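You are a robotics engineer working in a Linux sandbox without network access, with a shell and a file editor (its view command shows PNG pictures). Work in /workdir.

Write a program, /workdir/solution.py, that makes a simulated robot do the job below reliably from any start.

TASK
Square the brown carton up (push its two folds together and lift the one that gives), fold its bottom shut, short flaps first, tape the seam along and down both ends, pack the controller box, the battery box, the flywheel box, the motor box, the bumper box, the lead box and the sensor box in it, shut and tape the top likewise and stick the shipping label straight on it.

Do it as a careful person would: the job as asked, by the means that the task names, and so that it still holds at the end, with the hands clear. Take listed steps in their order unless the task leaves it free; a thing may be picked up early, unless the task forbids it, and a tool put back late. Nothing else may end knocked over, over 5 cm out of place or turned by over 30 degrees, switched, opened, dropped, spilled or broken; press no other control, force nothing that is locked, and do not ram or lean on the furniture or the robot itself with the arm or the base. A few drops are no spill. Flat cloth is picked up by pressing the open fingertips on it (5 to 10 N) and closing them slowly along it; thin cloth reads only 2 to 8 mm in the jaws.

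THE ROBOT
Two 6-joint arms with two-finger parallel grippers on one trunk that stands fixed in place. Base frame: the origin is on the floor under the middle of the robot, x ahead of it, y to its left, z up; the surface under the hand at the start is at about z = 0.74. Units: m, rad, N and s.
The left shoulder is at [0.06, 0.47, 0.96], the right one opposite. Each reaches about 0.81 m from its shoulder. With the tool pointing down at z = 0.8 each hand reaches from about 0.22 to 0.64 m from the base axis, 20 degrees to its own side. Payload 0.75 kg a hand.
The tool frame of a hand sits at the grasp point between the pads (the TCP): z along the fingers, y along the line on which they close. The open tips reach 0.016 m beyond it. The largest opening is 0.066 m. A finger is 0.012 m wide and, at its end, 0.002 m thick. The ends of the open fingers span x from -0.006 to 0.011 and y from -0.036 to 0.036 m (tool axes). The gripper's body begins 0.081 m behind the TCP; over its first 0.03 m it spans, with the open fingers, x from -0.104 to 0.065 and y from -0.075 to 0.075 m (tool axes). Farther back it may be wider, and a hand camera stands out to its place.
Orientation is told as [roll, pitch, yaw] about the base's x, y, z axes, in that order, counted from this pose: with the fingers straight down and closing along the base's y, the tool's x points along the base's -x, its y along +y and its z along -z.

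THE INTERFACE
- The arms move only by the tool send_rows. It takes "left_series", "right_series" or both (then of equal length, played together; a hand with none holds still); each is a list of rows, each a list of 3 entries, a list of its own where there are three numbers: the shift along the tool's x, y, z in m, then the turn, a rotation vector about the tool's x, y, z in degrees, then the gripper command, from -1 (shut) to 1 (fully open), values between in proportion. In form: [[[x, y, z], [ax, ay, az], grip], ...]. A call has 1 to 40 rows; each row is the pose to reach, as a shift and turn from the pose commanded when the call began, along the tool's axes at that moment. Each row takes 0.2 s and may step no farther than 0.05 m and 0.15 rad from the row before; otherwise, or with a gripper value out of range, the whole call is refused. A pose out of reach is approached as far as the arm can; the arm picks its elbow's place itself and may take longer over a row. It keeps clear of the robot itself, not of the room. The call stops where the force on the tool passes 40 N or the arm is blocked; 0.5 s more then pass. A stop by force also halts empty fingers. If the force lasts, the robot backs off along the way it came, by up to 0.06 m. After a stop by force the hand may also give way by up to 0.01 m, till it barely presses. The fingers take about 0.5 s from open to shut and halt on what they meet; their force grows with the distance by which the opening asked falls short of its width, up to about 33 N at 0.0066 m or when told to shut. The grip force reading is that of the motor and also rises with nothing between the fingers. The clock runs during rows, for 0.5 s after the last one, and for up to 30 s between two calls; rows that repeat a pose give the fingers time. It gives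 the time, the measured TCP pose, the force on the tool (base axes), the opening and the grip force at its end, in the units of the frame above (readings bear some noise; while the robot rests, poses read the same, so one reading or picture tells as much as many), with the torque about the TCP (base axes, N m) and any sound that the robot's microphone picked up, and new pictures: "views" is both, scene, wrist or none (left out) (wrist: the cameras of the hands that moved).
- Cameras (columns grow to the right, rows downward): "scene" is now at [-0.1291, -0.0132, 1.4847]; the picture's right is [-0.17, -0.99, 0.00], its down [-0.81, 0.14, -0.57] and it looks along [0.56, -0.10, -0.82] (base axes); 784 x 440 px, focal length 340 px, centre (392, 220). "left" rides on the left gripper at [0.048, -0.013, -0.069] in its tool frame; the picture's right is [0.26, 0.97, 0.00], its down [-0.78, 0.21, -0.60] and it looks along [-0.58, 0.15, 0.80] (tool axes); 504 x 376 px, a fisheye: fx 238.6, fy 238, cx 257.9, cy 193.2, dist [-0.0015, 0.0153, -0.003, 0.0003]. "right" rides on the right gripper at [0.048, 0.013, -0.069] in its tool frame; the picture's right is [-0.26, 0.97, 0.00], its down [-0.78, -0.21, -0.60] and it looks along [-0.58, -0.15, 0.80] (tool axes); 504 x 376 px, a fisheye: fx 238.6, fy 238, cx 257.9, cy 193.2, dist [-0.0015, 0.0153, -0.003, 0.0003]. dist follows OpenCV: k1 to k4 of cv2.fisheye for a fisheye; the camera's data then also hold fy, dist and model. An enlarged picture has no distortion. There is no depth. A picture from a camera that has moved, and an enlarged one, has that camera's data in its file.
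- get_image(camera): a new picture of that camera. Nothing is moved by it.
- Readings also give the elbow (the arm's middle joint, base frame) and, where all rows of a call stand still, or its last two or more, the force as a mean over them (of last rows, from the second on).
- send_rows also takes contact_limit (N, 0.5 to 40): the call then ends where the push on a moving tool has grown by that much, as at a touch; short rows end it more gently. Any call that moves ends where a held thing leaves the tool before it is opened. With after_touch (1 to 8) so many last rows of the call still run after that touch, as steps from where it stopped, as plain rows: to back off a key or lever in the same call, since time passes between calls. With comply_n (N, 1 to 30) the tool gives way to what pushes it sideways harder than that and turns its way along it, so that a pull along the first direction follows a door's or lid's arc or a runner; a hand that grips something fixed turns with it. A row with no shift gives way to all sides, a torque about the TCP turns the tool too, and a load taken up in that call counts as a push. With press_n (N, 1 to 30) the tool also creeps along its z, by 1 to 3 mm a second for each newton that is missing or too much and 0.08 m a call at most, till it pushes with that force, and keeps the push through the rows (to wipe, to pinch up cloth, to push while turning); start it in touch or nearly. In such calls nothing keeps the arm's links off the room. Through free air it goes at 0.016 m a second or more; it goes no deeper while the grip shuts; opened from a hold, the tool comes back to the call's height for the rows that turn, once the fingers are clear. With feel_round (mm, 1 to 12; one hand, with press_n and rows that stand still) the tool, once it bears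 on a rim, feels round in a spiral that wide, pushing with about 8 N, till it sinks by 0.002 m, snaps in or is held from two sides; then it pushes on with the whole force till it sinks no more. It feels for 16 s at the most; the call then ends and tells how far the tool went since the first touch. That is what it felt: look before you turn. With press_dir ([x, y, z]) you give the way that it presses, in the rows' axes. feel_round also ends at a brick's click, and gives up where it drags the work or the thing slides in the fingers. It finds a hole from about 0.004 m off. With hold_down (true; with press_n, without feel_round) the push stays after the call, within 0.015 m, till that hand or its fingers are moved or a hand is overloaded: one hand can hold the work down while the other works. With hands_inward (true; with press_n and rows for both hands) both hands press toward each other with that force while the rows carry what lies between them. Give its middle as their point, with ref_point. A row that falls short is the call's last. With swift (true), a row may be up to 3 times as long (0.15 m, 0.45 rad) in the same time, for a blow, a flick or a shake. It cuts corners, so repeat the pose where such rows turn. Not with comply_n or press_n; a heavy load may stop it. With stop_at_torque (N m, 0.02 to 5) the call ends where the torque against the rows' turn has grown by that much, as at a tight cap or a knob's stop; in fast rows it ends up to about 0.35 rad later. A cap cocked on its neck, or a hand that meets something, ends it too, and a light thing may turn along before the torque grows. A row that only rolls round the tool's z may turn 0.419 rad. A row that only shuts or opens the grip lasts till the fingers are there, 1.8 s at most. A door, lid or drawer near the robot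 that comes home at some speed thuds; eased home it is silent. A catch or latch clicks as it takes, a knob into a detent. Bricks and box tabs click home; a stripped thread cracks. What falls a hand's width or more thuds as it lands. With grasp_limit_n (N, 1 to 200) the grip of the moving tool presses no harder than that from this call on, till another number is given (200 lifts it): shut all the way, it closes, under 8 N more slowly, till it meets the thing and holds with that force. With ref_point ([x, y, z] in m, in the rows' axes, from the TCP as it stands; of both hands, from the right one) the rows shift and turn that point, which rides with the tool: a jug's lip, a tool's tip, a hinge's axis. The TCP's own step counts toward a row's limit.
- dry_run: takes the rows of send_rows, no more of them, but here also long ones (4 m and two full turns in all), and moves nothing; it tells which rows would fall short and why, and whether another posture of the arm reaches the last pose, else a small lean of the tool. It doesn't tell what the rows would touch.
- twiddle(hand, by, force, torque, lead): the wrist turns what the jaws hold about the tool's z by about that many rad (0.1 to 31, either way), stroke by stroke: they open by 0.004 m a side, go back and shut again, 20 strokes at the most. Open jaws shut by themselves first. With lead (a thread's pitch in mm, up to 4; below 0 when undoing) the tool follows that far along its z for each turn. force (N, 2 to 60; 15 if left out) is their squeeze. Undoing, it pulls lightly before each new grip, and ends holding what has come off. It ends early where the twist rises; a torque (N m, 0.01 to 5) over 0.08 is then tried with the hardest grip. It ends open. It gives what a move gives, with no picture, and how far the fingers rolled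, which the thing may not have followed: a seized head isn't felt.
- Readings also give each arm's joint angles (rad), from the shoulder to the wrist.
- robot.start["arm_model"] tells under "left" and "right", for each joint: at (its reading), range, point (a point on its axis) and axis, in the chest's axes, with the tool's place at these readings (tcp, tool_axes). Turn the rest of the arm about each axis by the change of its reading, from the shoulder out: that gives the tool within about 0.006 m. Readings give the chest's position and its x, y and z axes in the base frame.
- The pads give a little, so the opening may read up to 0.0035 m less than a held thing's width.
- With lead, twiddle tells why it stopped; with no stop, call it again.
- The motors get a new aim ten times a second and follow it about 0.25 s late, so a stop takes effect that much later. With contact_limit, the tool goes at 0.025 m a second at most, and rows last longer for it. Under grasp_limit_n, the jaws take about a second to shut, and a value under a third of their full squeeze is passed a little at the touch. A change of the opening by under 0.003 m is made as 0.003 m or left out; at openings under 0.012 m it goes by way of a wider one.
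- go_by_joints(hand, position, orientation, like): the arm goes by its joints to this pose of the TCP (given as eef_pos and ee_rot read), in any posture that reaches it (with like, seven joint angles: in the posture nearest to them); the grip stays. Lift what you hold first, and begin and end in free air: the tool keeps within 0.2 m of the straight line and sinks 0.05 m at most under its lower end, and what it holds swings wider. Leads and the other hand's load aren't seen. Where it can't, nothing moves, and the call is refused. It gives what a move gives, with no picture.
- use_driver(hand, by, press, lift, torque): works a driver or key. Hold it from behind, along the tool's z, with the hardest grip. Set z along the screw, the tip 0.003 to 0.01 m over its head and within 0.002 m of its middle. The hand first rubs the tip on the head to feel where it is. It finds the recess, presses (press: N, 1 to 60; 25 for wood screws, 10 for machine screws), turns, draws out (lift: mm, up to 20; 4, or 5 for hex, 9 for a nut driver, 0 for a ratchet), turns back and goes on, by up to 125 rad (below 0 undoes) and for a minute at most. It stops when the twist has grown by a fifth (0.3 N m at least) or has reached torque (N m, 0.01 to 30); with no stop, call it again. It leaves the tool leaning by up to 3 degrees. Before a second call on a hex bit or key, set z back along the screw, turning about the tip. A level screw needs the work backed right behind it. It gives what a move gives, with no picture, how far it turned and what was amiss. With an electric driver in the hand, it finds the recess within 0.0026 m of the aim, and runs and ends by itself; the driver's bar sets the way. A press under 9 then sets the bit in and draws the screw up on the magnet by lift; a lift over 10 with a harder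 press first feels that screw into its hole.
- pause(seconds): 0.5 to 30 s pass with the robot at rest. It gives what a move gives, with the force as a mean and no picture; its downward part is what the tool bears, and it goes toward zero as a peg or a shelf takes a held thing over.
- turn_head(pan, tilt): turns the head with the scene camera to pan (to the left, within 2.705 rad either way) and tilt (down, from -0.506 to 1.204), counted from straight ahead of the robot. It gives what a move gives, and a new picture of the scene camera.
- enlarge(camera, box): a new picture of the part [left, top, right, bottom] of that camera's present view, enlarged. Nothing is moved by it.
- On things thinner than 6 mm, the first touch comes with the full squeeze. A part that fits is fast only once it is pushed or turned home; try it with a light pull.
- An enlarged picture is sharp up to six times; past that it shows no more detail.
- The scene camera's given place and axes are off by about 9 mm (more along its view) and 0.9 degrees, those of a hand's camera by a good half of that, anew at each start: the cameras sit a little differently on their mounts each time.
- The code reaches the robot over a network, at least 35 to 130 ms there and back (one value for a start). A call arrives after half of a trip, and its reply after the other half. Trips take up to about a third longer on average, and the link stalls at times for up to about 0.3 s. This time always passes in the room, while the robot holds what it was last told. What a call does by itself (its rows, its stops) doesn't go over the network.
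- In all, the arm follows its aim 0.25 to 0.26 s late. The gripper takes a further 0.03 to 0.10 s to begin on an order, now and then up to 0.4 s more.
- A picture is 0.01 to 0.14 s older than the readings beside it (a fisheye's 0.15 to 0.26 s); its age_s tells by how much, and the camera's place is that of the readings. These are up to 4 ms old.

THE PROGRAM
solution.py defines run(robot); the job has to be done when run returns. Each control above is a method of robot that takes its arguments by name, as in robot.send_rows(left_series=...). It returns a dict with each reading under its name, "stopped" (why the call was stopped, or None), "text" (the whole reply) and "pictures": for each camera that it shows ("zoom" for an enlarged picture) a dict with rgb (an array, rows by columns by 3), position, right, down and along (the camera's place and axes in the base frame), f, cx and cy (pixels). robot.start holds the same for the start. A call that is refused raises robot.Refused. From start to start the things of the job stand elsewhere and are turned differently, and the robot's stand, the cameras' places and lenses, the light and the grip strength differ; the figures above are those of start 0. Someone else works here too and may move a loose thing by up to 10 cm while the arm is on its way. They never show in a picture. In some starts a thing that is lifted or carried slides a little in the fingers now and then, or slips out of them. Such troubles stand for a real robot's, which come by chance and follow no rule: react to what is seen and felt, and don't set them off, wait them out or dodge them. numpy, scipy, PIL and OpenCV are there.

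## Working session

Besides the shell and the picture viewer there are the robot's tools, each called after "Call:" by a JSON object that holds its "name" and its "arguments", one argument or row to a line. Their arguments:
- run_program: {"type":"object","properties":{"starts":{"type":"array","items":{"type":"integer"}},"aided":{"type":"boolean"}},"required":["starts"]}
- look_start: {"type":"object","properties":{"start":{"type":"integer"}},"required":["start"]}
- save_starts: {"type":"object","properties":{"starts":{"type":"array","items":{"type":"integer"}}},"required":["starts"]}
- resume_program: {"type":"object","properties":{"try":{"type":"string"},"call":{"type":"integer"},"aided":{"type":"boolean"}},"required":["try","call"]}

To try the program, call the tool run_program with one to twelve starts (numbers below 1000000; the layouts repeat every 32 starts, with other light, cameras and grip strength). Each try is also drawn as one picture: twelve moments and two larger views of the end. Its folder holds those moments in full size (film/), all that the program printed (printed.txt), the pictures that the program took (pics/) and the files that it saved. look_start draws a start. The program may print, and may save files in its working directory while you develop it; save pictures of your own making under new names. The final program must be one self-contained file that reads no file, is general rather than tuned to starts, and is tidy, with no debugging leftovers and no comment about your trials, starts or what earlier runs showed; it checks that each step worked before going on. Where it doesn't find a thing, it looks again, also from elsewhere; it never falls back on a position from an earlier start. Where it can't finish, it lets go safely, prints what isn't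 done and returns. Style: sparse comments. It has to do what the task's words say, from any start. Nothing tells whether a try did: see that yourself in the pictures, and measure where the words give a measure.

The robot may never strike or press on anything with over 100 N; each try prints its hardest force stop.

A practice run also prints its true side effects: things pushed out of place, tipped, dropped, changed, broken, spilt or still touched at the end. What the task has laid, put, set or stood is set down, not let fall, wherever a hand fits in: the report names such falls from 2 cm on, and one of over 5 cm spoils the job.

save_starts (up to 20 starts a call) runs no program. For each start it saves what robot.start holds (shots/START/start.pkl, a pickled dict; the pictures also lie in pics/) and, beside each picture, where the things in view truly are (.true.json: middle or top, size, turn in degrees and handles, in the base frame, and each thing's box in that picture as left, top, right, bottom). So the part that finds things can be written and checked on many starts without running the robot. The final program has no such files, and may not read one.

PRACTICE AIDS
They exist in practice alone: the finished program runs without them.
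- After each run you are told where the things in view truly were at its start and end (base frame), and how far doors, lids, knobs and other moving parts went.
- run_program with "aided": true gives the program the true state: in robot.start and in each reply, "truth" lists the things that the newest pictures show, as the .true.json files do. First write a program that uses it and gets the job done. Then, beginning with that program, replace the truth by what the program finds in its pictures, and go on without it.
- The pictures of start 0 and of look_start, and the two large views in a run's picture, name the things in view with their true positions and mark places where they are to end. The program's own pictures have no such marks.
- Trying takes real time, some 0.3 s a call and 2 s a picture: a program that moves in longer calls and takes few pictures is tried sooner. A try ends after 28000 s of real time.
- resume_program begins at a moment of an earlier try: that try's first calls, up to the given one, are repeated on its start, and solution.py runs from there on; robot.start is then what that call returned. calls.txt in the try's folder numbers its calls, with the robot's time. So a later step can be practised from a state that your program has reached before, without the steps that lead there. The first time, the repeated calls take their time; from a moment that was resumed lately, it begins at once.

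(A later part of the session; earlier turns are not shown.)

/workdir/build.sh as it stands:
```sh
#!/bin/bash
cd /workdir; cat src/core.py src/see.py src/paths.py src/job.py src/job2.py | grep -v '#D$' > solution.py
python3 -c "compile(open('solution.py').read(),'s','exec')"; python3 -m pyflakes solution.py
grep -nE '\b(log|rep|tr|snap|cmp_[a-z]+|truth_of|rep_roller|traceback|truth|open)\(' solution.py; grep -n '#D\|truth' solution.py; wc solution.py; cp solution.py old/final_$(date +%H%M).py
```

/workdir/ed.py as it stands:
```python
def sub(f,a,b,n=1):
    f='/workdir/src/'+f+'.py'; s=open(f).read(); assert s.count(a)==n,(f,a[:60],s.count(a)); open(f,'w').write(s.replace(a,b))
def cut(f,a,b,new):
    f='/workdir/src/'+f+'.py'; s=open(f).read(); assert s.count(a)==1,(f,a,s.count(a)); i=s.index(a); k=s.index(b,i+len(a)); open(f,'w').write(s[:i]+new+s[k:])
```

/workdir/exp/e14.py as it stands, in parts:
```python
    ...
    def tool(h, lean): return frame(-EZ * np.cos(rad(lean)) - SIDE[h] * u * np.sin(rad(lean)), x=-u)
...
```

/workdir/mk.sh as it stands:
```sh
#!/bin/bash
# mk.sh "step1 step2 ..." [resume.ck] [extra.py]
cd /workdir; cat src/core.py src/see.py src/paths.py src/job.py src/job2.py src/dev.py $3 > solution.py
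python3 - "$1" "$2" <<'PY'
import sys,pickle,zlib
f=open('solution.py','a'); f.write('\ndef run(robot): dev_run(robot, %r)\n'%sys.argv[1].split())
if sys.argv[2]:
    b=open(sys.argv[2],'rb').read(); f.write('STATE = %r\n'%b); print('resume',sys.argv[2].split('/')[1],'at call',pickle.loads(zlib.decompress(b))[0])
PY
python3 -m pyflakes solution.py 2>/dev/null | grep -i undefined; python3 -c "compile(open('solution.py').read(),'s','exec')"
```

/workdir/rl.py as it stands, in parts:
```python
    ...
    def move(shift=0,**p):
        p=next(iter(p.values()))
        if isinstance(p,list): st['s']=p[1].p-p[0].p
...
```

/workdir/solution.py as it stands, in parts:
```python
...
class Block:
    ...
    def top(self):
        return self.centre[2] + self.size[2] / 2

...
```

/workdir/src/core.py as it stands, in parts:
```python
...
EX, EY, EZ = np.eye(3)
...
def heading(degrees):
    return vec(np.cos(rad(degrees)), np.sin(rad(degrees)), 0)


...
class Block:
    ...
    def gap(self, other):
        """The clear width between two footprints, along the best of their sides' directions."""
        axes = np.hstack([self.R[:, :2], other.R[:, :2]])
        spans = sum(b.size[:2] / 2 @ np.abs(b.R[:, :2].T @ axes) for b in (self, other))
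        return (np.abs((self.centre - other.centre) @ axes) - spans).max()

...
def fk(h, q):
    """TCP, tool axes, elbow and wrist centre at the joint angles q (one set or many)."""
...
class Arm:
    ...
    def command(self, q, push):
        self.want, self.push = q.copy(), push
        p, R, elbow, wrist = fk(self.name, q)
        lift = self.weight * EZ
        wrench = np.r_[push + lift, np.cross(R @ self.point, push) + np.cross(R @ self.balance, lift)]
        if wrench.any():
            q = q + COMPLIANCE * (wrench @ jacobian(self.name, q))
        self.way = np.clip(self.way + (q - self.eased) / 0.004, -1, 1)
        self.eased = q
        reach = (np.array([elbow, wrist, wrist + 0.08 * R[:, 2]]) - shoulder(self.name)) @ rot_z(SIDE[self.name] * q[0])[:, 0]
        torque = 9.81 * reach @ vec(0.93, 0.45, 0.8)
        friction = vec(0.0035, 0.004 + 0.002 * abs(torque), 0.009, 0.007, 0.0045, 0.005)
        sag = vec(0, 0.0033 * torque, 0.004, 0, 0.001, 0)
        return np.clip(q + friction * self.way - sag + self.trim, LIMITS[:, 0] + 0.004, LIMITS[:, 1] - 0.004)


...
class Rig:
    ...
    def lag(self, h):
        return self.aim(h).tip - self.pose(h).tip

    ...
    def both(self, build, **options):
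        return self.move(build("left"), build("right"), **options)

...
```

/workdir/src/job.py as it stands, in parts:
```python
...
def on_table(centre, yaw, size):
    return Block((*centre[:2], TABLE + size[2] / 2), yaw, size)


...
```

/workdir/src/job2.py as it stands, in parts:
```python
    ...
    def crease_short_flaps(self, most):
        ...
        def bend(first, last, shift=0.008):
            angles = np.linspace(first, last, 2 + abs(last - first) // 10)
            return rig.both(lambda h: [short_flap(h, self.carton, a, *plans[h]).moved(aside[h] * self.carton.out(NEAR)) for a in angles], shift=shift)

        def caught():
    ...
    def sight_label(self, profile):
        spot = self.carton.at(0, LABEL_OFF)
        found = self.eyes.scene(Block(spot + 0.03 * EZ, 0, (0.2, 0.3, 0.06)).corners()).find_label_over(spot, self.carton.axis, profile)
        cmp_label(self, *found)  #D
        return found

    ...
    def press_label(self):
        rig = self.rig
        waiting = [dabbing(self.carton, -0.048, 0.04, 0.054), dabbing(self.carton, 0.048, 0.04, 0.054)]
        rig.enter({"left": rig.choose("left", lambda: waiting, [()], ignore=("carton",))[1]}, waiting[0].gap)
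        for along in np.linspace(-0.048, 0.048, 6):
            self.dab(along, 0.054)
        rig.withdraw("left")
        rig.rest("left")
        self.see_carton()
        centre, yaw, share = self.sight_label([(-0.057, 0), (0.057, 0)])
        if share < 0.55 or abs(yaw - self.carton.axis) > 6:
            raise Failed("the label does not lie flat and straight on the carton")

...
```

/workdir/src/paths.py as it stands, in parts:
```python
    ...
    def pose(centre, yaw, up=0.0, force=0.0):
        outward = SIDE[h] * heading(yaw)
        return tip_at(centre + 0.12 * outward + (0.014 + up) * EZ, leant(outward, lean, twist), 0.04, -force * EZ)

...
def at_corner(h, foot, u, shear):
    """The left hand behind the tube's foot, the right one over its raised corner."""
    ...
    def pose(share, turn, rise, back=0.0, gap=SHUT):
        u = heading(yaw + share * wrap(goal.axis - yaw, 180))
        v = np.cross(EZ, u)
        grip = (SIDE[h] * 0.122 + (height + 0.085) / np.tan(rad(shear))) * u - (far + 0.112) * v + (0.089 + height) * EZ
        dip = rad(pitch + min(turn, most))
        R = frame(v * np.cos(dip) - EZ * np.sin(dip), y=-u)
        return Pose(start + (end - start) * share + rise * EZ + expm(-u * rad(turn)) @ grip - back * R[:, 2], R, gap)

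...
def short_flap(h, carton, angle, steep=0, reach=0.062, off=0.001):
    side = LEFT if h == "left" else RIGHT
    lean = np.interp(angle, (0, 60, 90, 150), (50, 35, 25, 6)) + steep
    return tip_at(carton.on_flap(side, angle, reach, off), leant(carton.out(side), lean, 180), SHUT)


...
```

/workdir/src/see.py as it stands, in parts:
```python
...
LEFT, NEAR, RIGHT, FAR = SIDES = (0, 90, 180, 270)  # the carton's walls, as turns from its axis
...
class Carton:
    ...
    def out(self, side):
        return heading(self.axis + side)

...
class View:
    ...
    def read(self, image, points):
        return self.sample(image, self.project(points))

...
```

```bash
cd /workdir && awk 'length>148 {print FILENAME": "$0}' solution.py; cat > chk.py <<'EOF'
import symtable,builtins,re,ast
s=open('/workdir/solution.py').read(); top=symtable.symtable(s,'s','exec')
g={x.get_name() for x in top.get_symbols() if x.is_assigned() or x.is_imported() or x.is_namespace()}
def walk(t):
    for x in t.get_symbols():
        if x.is_global() and x.is_referenced() and x.get_name() not in g and not hasattr(builtins,x.get_name()): print('undefined',x.get_name(),t.get_name())
    for c in t.get_children(): walk(c)
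walk(top)
for x in top.get_symbols():
    if x.is_imported() and len(re.findall(r'\b'+x.get_name()+r'\b',s))<2: print('unused import',x.get_name())
t=ast.parse(s); defs={n.name for n in ast.walk(t) if isinstance(n,ast.FunctionDef)}|{x.attr for x in ast.walk(t) if isinstance(x,ast.Attribute) and isinstance(x.ctx,ast.Store)}
for x in ast.walk(t):
    if isinstance(x,ast.Attribute) and ast.unparse(x.value) in('self','rig','self.rig','eyes','self.eyes','view','arm','carton','self.carton','Job') and x.attr not in defs: print('no attr',ast.unparse(x))
EOF
python3 chk.py; sed -i 's/python3 -m pyflakes solution.py 2>\/dev\/null | grep -i undefined/python3 chk.py | grep -v unused/' mk.sh; sed -i 's/python3 -m pyflakes solution.py/python3 chk.py/' build.sh; sed -n '/^class Carton/,/^class View/p;/    def card(self)/,$p' src/see.py | grep -v '#D$'
```

```text
solution.py:         while any(min(tool.gap(on_table(goal, turned, (0.43, 0.29, 0))), tool.gap(on_table(goal + 0.205 * heading(turned), turned, (0.1, 0.11, 0)))) < 0 for tool in tools):
solution.py:                 rig.move(right=[at_corner("right", foot, u, angle).moved((0.008 + (130 - angle) * 0.0003) * EZ) for angle in range(130, 79, -10)], shift=0.01)
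solution.py:             return rig.both(lambda h: [short_flap(h, self.carton, a, *plans[h]).moved(aside[h] * self.carton.out(NEAR)) for a in angles], shift=shift)
solution.py:         moved = rig.move(right=pose.moved((self.droop - 0.001 * abs(twist) * (inward > 0)) * self.carton.out(NEAR), push=pose.push), shift=0.005, turn=0.03)
solution.py:         if not (rig.both(lambda h: short[h][1:-2], shift=0.008) and rig.move(right=short["right"][-2:], shift=0.004)) or rig.lag("right")[2] < -0.016:
undefined self top
class Carton:
    """The standing carton: its middle on the table, its long axis, its rim's height and its upper flaps' angles."""

    def __init__(self, centre, axis, rim, angles=(0, 0, 0, 0)):
        self.centre, self.axis, self.rim, self.angles = vec(*centre[:2], TABLE), axis, rim, angles

    def out(self, side):
        return heading(self.axis + side)

    def at(self, along=0.0, near=0.0, up=0.0):
        return self.centre + along * self.out(LEFT) + near * self.out(NEAR) + (self.rim + up) * EZ

    def toward(self, centre, axis, share=1.0):
        return Carton(self.centre + share * (centre - self.centre), self.axis + share * (axis - self.axis), self.rim, self.angles)

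    def on_flap(self, side, angle, reach=0.062, off=0.0):
        """A point over the outer face of a flap that is folded in by that angle."""
        out, c, s = self.out(side), np.cos(rad(angle)), np.sin(rad(angle))
        hinge = self.at() + (0.087 * out if side % 180 else 0.122 * out - 0.004 * EZ)
        return hinge + reach * (c * EZ - s * out) + (0.002 + off) * (c * out + s * EZ)

    def shape(self, angles):
        """Convex pieces of its silhouette; with its bottom taped it keeps a slight skew."""
        own, skew = Carton((0, 0), 0, self.rim - TABLE), np.eye(3)
        skew[1, 0] = 0.035 * (self.rim == UPRIGHT)
        parts = ((0.004, (0, self.rim)), (0, (self.rim - 0.099, self.rim - 0.002)))
        walls = [[(*p, z) for p in section(notch) for z in heights] for notch, heights in parts]
        flaps = [[own.on_flap(side, angle, reach, off) + k * (0.116 if side % 180 else 0.081) * own.out(side + 90)
                  for reach, off, k in cuboid((0, 0.082), (-0.004, 0), (-1, 1))] for side, angle in zip(SIDES, angles)]
        return [piece @ skew for piece in walls + flaps]

    def block(self):
        height = self.rim + max(0.004, 0.086 * np.cos(rad(min(self.angles))))
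        return Block(self.centre + height / 2 * EZ, self.axis, (0.248, 0.178, height))


# ------------------------------------------------------------------ pictures

class View:
    def card(self):
        """The likeness to card; NaN where something dark stands before it, and on the table's brown edge."""
        dark = (self.light < 0.3) & (norm(self.hue) < 0.15)
        dark = cv2.morphologyEx(dark.astype(np.uint8), cv2.MORPH_OPEN, np.ones((9, 9), np.uint8))
        if self.brink is not None:
            (a, b, c), pic = self.brink @ camera_axes(self.picture), self.picture
            rows, columns = np.indices(dark.shape)
            dark[a * (columns - pic["cx"]) + b * (rows - pic["cy"]) + c * pic["f"] < 0] = 1
        return np.where(cv2.dilate(dark, np.ones((5, 5), np.uint8)), np.float32("nan"), self.likeness(CARD))

    def outline(self, pieces, spacing=0.005):
        """Points on the silhouette of convex pieces, and its direction at each."""
        axes = frame(np.vstack(pieces).mean(0) - self.position, x=EY)

        def flat(points):
            d = (points - self.position) @ axes
            return d[..., :2] / d[..., 2:]

        rings = [v[cv2.convexHull(flat(v).astype(np.float32) * 1000, returnPoints=False)[:, 0]] for v in pieces]
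        found = []
        for ring in rings:
            for a, b in zip(ring, np.roll(ring, -1, 0)):
                n = int(round(norm(b - a) / spacing))
                found += [np.r_[a + (b - a) * (k + 0.5) / n, unit(b - a)] for k in range(n)]
        points, along = np.hsplit(np.array(found), 2)
        beside = flat(points) + 0.002 * unit(flat(points + 0.001 * along) - flat(points))[:, ::-1] * (1, -1)
        keep = np.ones(len(points), bool)
        for ring in rings:
            a = flat(ring)
            outward = (np.roll(a, -1, 0) - a)[:, ::-1] * (1, -1)
            keep &= ((beside[:, None] - a) * outward).sum(-1).max(1) > 0
        return points[keep], along[keep]

    def normals(self, points, along):
        pixels = self.project(points)
        return pixels, unit(self.project(points + 0.001 * along) - pixels)[:, ::-1] * (1, -1)

    def edges(self, field, points, along, reach):
        """The steps in a field near outline points: which have one, their normals, and the pixels of the steps."""
        pixels, normal = self.normals(points, along)
        offsets = np.arange(-np.ceil(reach) - 4, np.ceil(reach) + 4.1, 0.5)
        profile = self.sample(field, pixels[:, None] + normal[:, None] * offsets[:, None])
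        total = np.cumsum(np.nan_to_num(profile), 1)
        step = (2 * total[:, 6:-6] - total[:, :-12] - total[:, 12:]) / 6
        step[np.isnan(profile[:, :-12] + profile[:, 12:])] = 0
        offsets = offsets[6:-6] + 0.25
        best = np.argmax((step * (1 - 0.25 * np.abs(offsets) / offsets.max()))[:, 1:-1], 1) + 1
        a, b, c = (step[np.arange(len(step)), best + k] for k in (-1, 0, 1))
        at = offsets[best] + 0.25 * np.clip((a - c) / np.minimum(a - 2 * b + c, -1e-6), -2, 2)
        return (b > 0.33) & (b >= a - 0.01) & (b >= c - 0.01), normal, pixels + normal * at[:, None]

    def search(self, field, shape, centre, yaws, radius, step):
        """The place on a grid round the centre, and the yaw, at which a shape's outline has the most contrast."""
        grid = np.arange(-radius, radius + step / 2, step)
        shifts, width = cuboid(grid, grid, (0,)), max(2.0, 0.8 * step * self.scale(centre))
        total, known = (cv2.GaussianBlur(k.astype(np.float32), (0, 0), width / 2) for k in (np.nan_to_num(field), np.isfinite(field)))
        field, best = np.where(known > 0.3, total / np.maximum(known, 0.3), np.nan), (-9.0,)
        for yaw in yaws:
            points, along = self.outline(placed(shape, centre, yaw), max(0.006, 1.2 * step))
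            normal, pixels = self.normals(points, along)[1] * width, self.project(points + shifts[:, None])
            score = np.nan_to_num(self.sample(field, pixels - normal) - self.sample(field, pixels + normal)).mean(1)
            best = max(best, (score.max(), centre + shifts[score.argmax()], yaw), key=lambda b: b[0])
        return best[1:]

    def fit(self, field, shape, centre, yaw, reaches=(0.008, 0.004, 0.003)):
        """Slides a shape onto the edges of a field; gives its place, its yaw and the share of its outline found."""
        scale, share = self.scale(centre), 0.0
        for reach in reaches:
            points, along = self.outline(placed(shape, centre, yaw), 0.003)
            good, normal, target = self.edges(field, points, along, reach * scale)
            if good.sum() < 12:
                return centre, yaw, 0.0

            def misfit(x):
                moved = centre + vec(x[0], x[1], 0) + (points[good] - centre) @ rot_z(x[2]).T
                return np.r_[((self.project(moved) - target[good]) * normal[good]).sum(1) / scale / reach, x * (3, 3, 0.3)]

            result = least_squares(misfit, np.zeros(3), loss="cauchy", f_scale=0.3, x_scale=(1, 1, 10))
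            if norm(result.x[:2]) > 0.005 + 2 * reach:
                return centre, yaw, 0.0
            centre, yaw = centre + vec(*result.x[:2], 0), yaw + np.degrees(result.x[2])
            visible = max(np.isfinite(self.read(field, points)).sum(), 0.6 * len(points))
            share = np.clip(2 - 2 * np.abs(result.fun[:-3]), 0, 1).sum() / visible
        return centre, yaw, share

    def blobs(self, field, area, z):
        """Middles of the patches of a field that are about as large as an area, the largest first."""
        size = 1 + 2 * int(0.005 * self.scale(vec(0.45, 0, TABLE)))
        mask = cv2.morphologyEx((field > 0.6).astype(np.uint8), cv2.MORPH_CLOSE, np.ones((size, size), np.uint8))
        stats, middles = cv2.connectedComponentsWithStats(mask)[2:]
        found = [(n, self.point(middle + 0.5, z)) for n, middle in zip(stats[1:, 4], middles[1:]) if n > 15]
        found = [(n / self.scale(p) ** 2 / area, p) for n, p in found if 0.2 < p[0] < 0.85 and -0.8 < p[1] < 0.75]
        return [p for n, p in sorted(found, key=lambda f: -f[0]) if 0.12 < n < 8]

    def find_box(self, name, near=None, floor=TABLE):
        """The box as a Block, on whichever face it lies, and how well it fits."""
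        size, field, best = BOXES[name][0], self.box_field(name), (None, 0.0)
        spots = self.blobs(field, size[0] * size[1], floor + 0.015)[:6] if near is None else [near]
        for order in ((0, 1, 2), (0, 2, 1), (1, 2, 0)):
            x, y, z = (size[k] for k in order)
            shape = [CORNERS * (x, y, z) / 2]
            for spot in spots:
                spot = vec(*spot[:2], floor + z / 2)
                centre, yaw, share = self.fit(field, shape, *self.search(field, shape, spot, range(0, 180, 12), 0.024, 0.004))
                inside = np.nan_to_num(self.read(field, centre + CORNERS * (x, y, z) / 4 @ rot_z(rad(yaw)).T)).mean()
                if inside > 0.4 and share > best[1] + 0.1 * (best[0] is not None and best[0].size[2] != z):
                    best = Block(centre, yaw, (x, y, z)), share
            if best[1] > 0.8:
                break
        return best

    def has_swung(self, name, hand, corners):
        """Whether the box in a hand has clearly swung round the pads; its corners are those it had in the tool frame."""
        field = cv2.morphologyEx(self.box_field(name), cv2.MORPH_CLOSE, np.ones((9, 9), np.uint8)) - 0.4
        rim = np.linspace(corners[:, None], corners, 5).reshape(-1, 3)

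        def cover(angle, slid):
            pixels = self.project(hand.p + ((rim - PAD) @ rot_y(rad(angle)).T + PAD + slid * EZ) @ hand.R.T)
            return field[cv2.fillConvexPoly(np.zeros(field.shape, np.uint8), cv2.convexHull(np.int32(pixels)), 1) > 0]

        angles = np.arange(-72, 73, 8)
        scores = np.array([max(cover(angle, slid).sum() for slid in (-0.004, 0.002, 0.008)) for angle in angles]) / cover(0, 0).size
        return scores.max() > scores[np.abs(angles) < 20].max() + 0.025

    def find_flat(self, centre=None, yaw=None, radius=0.024):
        field = self.card()
        if centre is None:
            centre, yaw = self.search(field, FLAT, vec(0.42, -0.1, TABLE), range(-138, -41, 6), 0.3, 0.02)
        guess = self.search(field, FLAT, centre, yaw + np.arange(-9, 10, 3), radius, radius / 5)
        return self.fit(field, FLAT, *guess, reaches=(0.012, 0.006, 0.003))

    def find_card(self, build, options, centre, yaw):
        """The option whose shape fits the card best, near a place or else farther off: (option, centre, yaw, share)."""
        field, best = self.card(), (None, centre, yaw, 0.0)
        for wide in (False, True):
            for option in options:
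                shape = build(option)
                guess = self.search(field, shape, centre, yaw + np.arange(-40, 41, 10), 0.144, 0.016) if wide else (centre, yaw)
                guess = self.search(field, shape, guess[0], guess[1] + np.arange(-8, 9, 4), 0.024, 0.006)
                best = max(best, (option, *self.fit(field, shape, *guess, reaches=(0.012, 0.007))), key=lambda b: b[3])
            if best[3] > 0.45:
                break
        return best

    def find_gun(self):
        field = self.likeness(RED)
        fits = [self.fit(field, GUN, *self.search(field, GUN, vec(*spot[:2], TABLE), range(-60, 61, 5), 0.03, 0.006))
                for spot in self.blobs(field, 0.005, TABLE + 0.03)[:5]]
        return max(fits, key=lambda f: f[2], default=(None, 0.0, 0.0))

    def find_fallen_gun(self):
        """The gun in any of the ways in which it can rest: (centre, yaw, share, rest)."""
        red, fits = np.clip(1.25 * self.likeness(RED), 0, 1), []
        field = np.maximum(red, self.likeness(TAPE))
        for rest in GUN_RESTS:
            shape = fallen_gun(*rest)
            for spot, yaws in itertools.product(self.blobs(red, 0.005, TABLE + rest[2])[:3], np.arange(0, 360, 10).reshape(6, 6)):
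                centre, yaw = self.search(field + red, shape, vec(*spot[:2], TABLE), yaws, 0.06, 0.012)
                centre, yaw, share = self.fit(field, shape, *self.search(field, shape, centre, yaw + np.arange(-9, 10, 3), 0.015, 0.005))
                for piece, colour in zip(placed(shape, centre, yaw), (red, field)):
                    inside = piece.mean(0) + np.multiply.outer((0.2, 0.5, 0.8), piece - piece.mean(0)).reshape(-1, 3)
                    share *= min(1, 0.1 + (np.nan_to_num(self.read(colour, inside), nan=1) > 0.5).mean())
                fits.append((centre, yaw, share, rest))
        return max(fits, key=lambda f: f[2], default=(None, 0.0, 0.0, None))

    def find_label(self, near=None):
        """The label on its feeder: looked for where it was and at the dark feeder, and placed by its own edges."""
        dark, pale = self.likeness(None), np.clip((self.light - 0.4) / 0.4, 0, 1)
        guesses = [self.search(dark, FEEDER, vec(*spot[:2], TABLE), range(-130, -45, 6), 0.048, 0.008)
                   for spot in self.blobs(dark, 0.016, TABLE + 0.04)[:5]] + ([near] if near else [])
        guesses = [self.search(pale, LABEL, centre, yaw + np.arange(-12, 13, 3), 0.018, 0.003) for centre, yaw in guesses]
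        fits = [self.fit(pale, LABEL, *guess, reaches=(0.004, 0.003)) for guess in guesses]
        return max(fits, key=lambda f: f[2], default=(None, 0.0, 0.0))

    def find_label_over(self, spot, axis, profile):
        """The label, of this shape from the side, on or over the carton."""
        pale = np.clip(1.4 - norm(cv2.GaussianBlur(self.hue, (0, 0), 1)) / 0.16, 0, 1)
        shape = [prism(profile, 0.038)]
        guess = self.search(pale, shape, spot, axis + np.arange(-28, 29, 4), 0.032, 0.004)
        return self.fit(pale, shape, *guess, reaches=(0.005, 0.003))

    def stripe(self, points, along, across):
        """How clearly a band as wide as the tape stands out from the card at points of its middle line."""
        def colour(off):
            patch = cuboid(np.linspace(-0.005, 0.005, 7), off + np.linspace(-0.004, 0.004, 7), (0,))[:, :2] @ np.array([along, across])
            logs = np.log([self.read(self.rgb[..., k], points[:, None] + patch).mean(1) for k in range(3)]).T
            return logs - 0.5 * logs.mean(1, keepdims=True)

        steps = [[norm(colour(off + k * 0.015) - colour(off + k * 0.034)) for k in (-1, 1)] for off in np.linspace(-0.012, 0.012, 5)]
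        return np.nan_to_num(np.fmin.reduce(steps, 1)).max(0)

    def all_card(self, points):
        """Whether evenly lit card or tape is seen at nearly all of these points."""
        light = self.read(self.light, points)
        card = (self.read(np.maximum(self.likeness(CARD), self.likeness(TAPE)), points) > 0.5) & (light > 0.6 * np.median(light))
        return card.mean() > 0.9

    def find_table(self):
        """Two points on the table's near edge, and the y of its left edge."""
        pale = np.clip(1.5 - norm(cv2.GaussianBlur(self.hue, (0, 0), 1.5)) / 0.03, 0, 1) * (self.light > 0.4)
        ends = [cuboid((right, left), (-0.5, 0.4), (TABLE,))[::3] for right, left, _ in cuboid(*[np.arange(0.16, 0.36, 0.002)] * 2, (0,))]
        lines = np.linspace(*np.swapaxes(ends, 0, 1), 60)
        steps = np.nansum(self.read(pale, lines + 0.003 * EX) - self.read(pale, lines - 0.003 * EX), 0)
        ys = np.arange(0.3, 0.85, 0.005)
        columns = np.nan_to_num(self.read(pale, cuboid(np.arange(0.32, 0.66, 0.005), ys, (TABLE,)))).reshape(-1, len(ys)).mean(0)
        return ends[steps.argmax()], ys[np.argmax(np.cumsum(columns - 0.35))]


class Eyes:
    """Takes pictures with the calibrated cameras."""

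    def __init__(self, rig):
        self.rig = rig
        self.error = np.zeros(6)
        self.whole = rig.robot.turn_head(pan=0.0, tilt=0.9)["pictures"]["scene"]
        view = View(self.whole)
        self.white = {"scene": view.white}
        self.brink = np.cross(*view.find_table()[0] - view.position)

    @staticmethod
    def scene_camera(picture, error):
        return picture["position"] + error[:3], expm(error[3:]) @ camera_axes(picture)

    def hand_camera(self, h, q, offset, base, mount):
        (p, R), (place, axes) = fk(h, q + offset)[:2], self.rig.arm[h].eye
        return p + base + R @ (place + mount[:3]), R @ expm(mount[3:]) @ axes

    def scene(self, points=None):
        """A new picture of the scene camera, enlarged on these points."""
        if points is None:
            picture = self.rig.robot.get_image(camera="scene")["pictures"]["scene"]
        else:
            pixels = View(self.whole, *self.scene_camera(self.whole, self.error), self.white["scene"]).project(points)
            size = vec(*self.whole["rgb"].shape[1::-1])
            half = size * np.clip((np.ptp(pixels, axis=0) / size).max(), 1 / 5, 1) / 2
            middle = np.clip((pixels.min(0) + pixels.max(0)) / 2, half, size - half)
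            box = [int(k) for k in (*(middle - half), *(middle + half))]
            picture = self.rig.robot.enlarge(camera="scene", box=box)["pictures"]["zoom"]
        return View(picture, *self.scene_camera(picture, self.error), self.white["scene"], self.brink)

    def hand(self, h):
        rig, arm = self.rig, self.rig.arm[h]
        rig.play({h: [(arm.want, arm.gap, arm.push)]}, views="wrist")
        camera = self.hand_camera(h, rig.joints(h), arm.offset, arm.base, arm.mount)
        return View(rig.last["pictures"][h], *camera, self.white.get(h))

    def postures(self, h, target, direction, spread, distances):
        """Easy postures in free air from which a hand's camera looks at the target in about that direction."""
        rig, (place, axes), poses = self.rig, self.rig.arm[h].eye, []
        for *off, roll, far in rig.random.uniform((-1, -1, -1, 0, distances[0]), (1, 1, 1, 2 * np.pi, distances[1]), (1500, 5)):
            look = unit(direction + np.multiply(off, spread))
            R = frame(look, x=EX + 0.01 * EZ) @ rot_z(roll) @ rot_x(-0.25) @ axes.T
            poses.append(Pose(target - far * look - R @ place, R))
        Q = rig.arm[h].postures(poses).reshape(-1, 6)
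        Q = Q[(margin(Q) > 0.2) & (np.abs(Q[:, 4]) > 0.3) & (Q[:, 2] > 0.7) & (np.abs(Q[:, 3]) < 2.3)]
        Q = Q[rig.clearance(h, Q) > 0.04] if len(Q) else Q
        if not len(Q):
            raise Failed(f"the {h} hand finds no place to look from")
        return Q

    def peer(self, h, target, direction, spread=0.3, distances=(0.16, 0.3)):
        Q = self.postures(h, target, direction, spread, distances)
        self.rig.travel(h, Q[np.argmin(norm(Q - REST))])
        return self.hand(h)

    def viewpoints(self, h, target, count):
        """Postures that show the target and tell the most about the arm's errors."""
        Q = self.postures(h, target, vec(0.3, 0.45 * SIDE[h], -1), (0.6, 0.65, 0), (0.27, 0.38))
        errors = np.array([np.hstack([jacobian(h, q), np.eye(6)[:, :3], np.kron(np.eye(2), fk(h, q)[1])]) for q in Q])
        gains = errors.swapaxes(1, 2) @ (errors / np.repeat((0.002, 0.005), 3)[:, None] ** 2)
        known, chosen = np.diag(ARM_ERRORS ** -2), []
        for _ in range(count):
            i = np.argmax(np.linalg.slogdet(known + gains)[1])
            known, gains[i] = known + gains[i], 0
            chosen.append(Q[i])
        return sorted(chosen, key=lambda q: (q[4] < 0, q[5]))

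    def calibrate(self, shots, centre, yaw):
        """Fits the errors of both arms and of all cameras to views (camera, joint angles, View) of the flat carton."""
        spread = np.r_[np.repeat((0.007, 0.012), 3), 0.05, 0.05, 5, ARM_ERRORS, ARM_ERRORS]
        x = np.zeros(len(spread))

        def unpack(x):
            e = x * spread
            return e[:6], (centre + vec(e[6], e[7], 0), yaw + e[8]), {h: np.split(a, (6, 9)) for h, a in zip(HANDS, np.split(e[9:], 2))}

        def aim_views(x):
            error, flat, arms = unpack(x)
            for h, q, view in shots:
                view.position, view.axes = self.hand_camera(h, q, *arms[h]) if h in arms else self.scene_camera(view.picture, error)
            return flat

        def misfit(x):
            at, turn = aim_views(x)
            off = np.concatenate([((view.project(at + points @ rot_z(rad(turn)).T) - target) * normal).sum(1)
                                  for view, points, normal, target in seen])
            scale = max(0.6, reach / 3)
            return np.r_[0.5 * scale * np.sign(off) * np.sqrt(np.log1p((off / scale) ** 2)), x]

        fields = [view.card() for _, _, view in shots]
        places = [view.find_flat(centre, yaw, 0.06)[:2] for _, _, view in shots]
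        for reach in (12, 12, 6, 3, 2):
            seen, counts = [], []
            for (_, _, view), field, (at, turn) in zip(shots, fields, places):
                points, along = view.outline(placed(FLAT, at, turn), 0.008)
                good, normal, target = view.edges(field, points, along, reach)
                seen.append((view, (points[good] - at) @ rot_z(rad(turn)), normal[good], target[good]))
                counts.append(good.mean())
            result = least_squares(misfit, x, max_nfev=15)
            x = result.x
            places = [aim_views(x)] * len(shots)
        self.error, flat, arms = unpack(x)
        for h, (offset, base, mount) in arms.items():
            self.rig.arm[h].offset, self.rig.arm[h].base, self.rig.arm[h].mount = offset, base, mount
        return flat, counts
```

```bash
cd /workdir && cat > /tmp/e1.py <<'EOF'
from ed import *
sub('job','''        while any(min(tool.gap(on_table(goal, turned, (0.43, 0.29, 0))), tool.gap(on_table(goal + 0.205 * heading(turned), turned, (0.1, 0.11, 0)))) < 0 for tool in tools):
''','''        needs = (0.0, (0.43, 0.29, 0)), (0.205, (0.1, 0.11, 0))
        while any(tool.gap(on_table(goal + along * heading(turned), turned, size)) < 0 for tool in tools for along, size in needs):
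''')
sub('job2','''                rig.move(right=[at_corner("right", foot, u, angle).moved((0.008 + (130 - angle) * 0.0003) * EZ) for angle in range(130, 79, -10)], shift=0.01)
''','''                back = [at_corner("right", foot, u, angle).moved((0.008 + (130 - angle) * 0.0003) * EZ) for angle in range(130, 79, -10)]
                rig.move(right=back, shift=0.01)
''')
sub('job2','''            angles = np.linspace(first, last, 2 + abs(last - first) // 10)
            return rig.both(lambda h: [short_flap(h, self.carton, a, *plans[h]).moved(aside[h] * self.carton.out(NEAR)) for a in angles], shift=shift)
''','''            angles, near = np.linspace(first, last, 2 + abs(last - first) // 10), self.carton.out(NEAR)
            return rig.both(lambda h: [short_flap(h, self.carton, a, *plans[h]).moved(aside[h] * near) for a in angles], shift=shift)
''')
sub('job2','''        moved = rig.move(right=pose.moved((self.droop - 0.001 * abs(twist) * (inward > 0)) * self.carton.out(NEAR), push=pose.push), shift=0.005, turn=0.03)
''','''        aside = self.droop - 0.001 * abs(twist) * (inward > 0)
        moved = rig.move(right=pose.moved(aside * self.carton.out(NEAR), push=pose.push), shift=0.005, turn=0.03)
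''')
sub('job2','''        if not (rig.both(lambda h: short[h][1:-2], shift=0.008) and rig.move(right=short["right"][-2:], shift=0.004)) or rig.lag("right")[2] < -0.016:
''','''        wedged = rig.both(lambda h: short[h][1:-2], shift=0.008) and rig.move(right=short["right"][-2:], shift=0.004)
        if not wedged or rig.lag("right")[2] < -0.016:
''')
sub('job2','''        centre, yaw, share = self.sight_label([(-0.057, 0), (0.057, 0)])
''','''        _, yaw, share = self.sight_label([(-0.057, 0), (0.057, 0)])
''')
sub('core','''        p, R, elbow, wrist = fk(self.name, q)
        lift =''','''        _, R, elbow, wrist = fk(self.name, q)
        lift =''')
EOF
python3 /tmp/e1.py; ./build.sh
```

```text
undefined self top
888:            logs = np.log([self.read(self.rgb[..., k], points[:, None] + patch).mean(1) for k in range(3)]).T
  2561  15891 132136 solution.py
```

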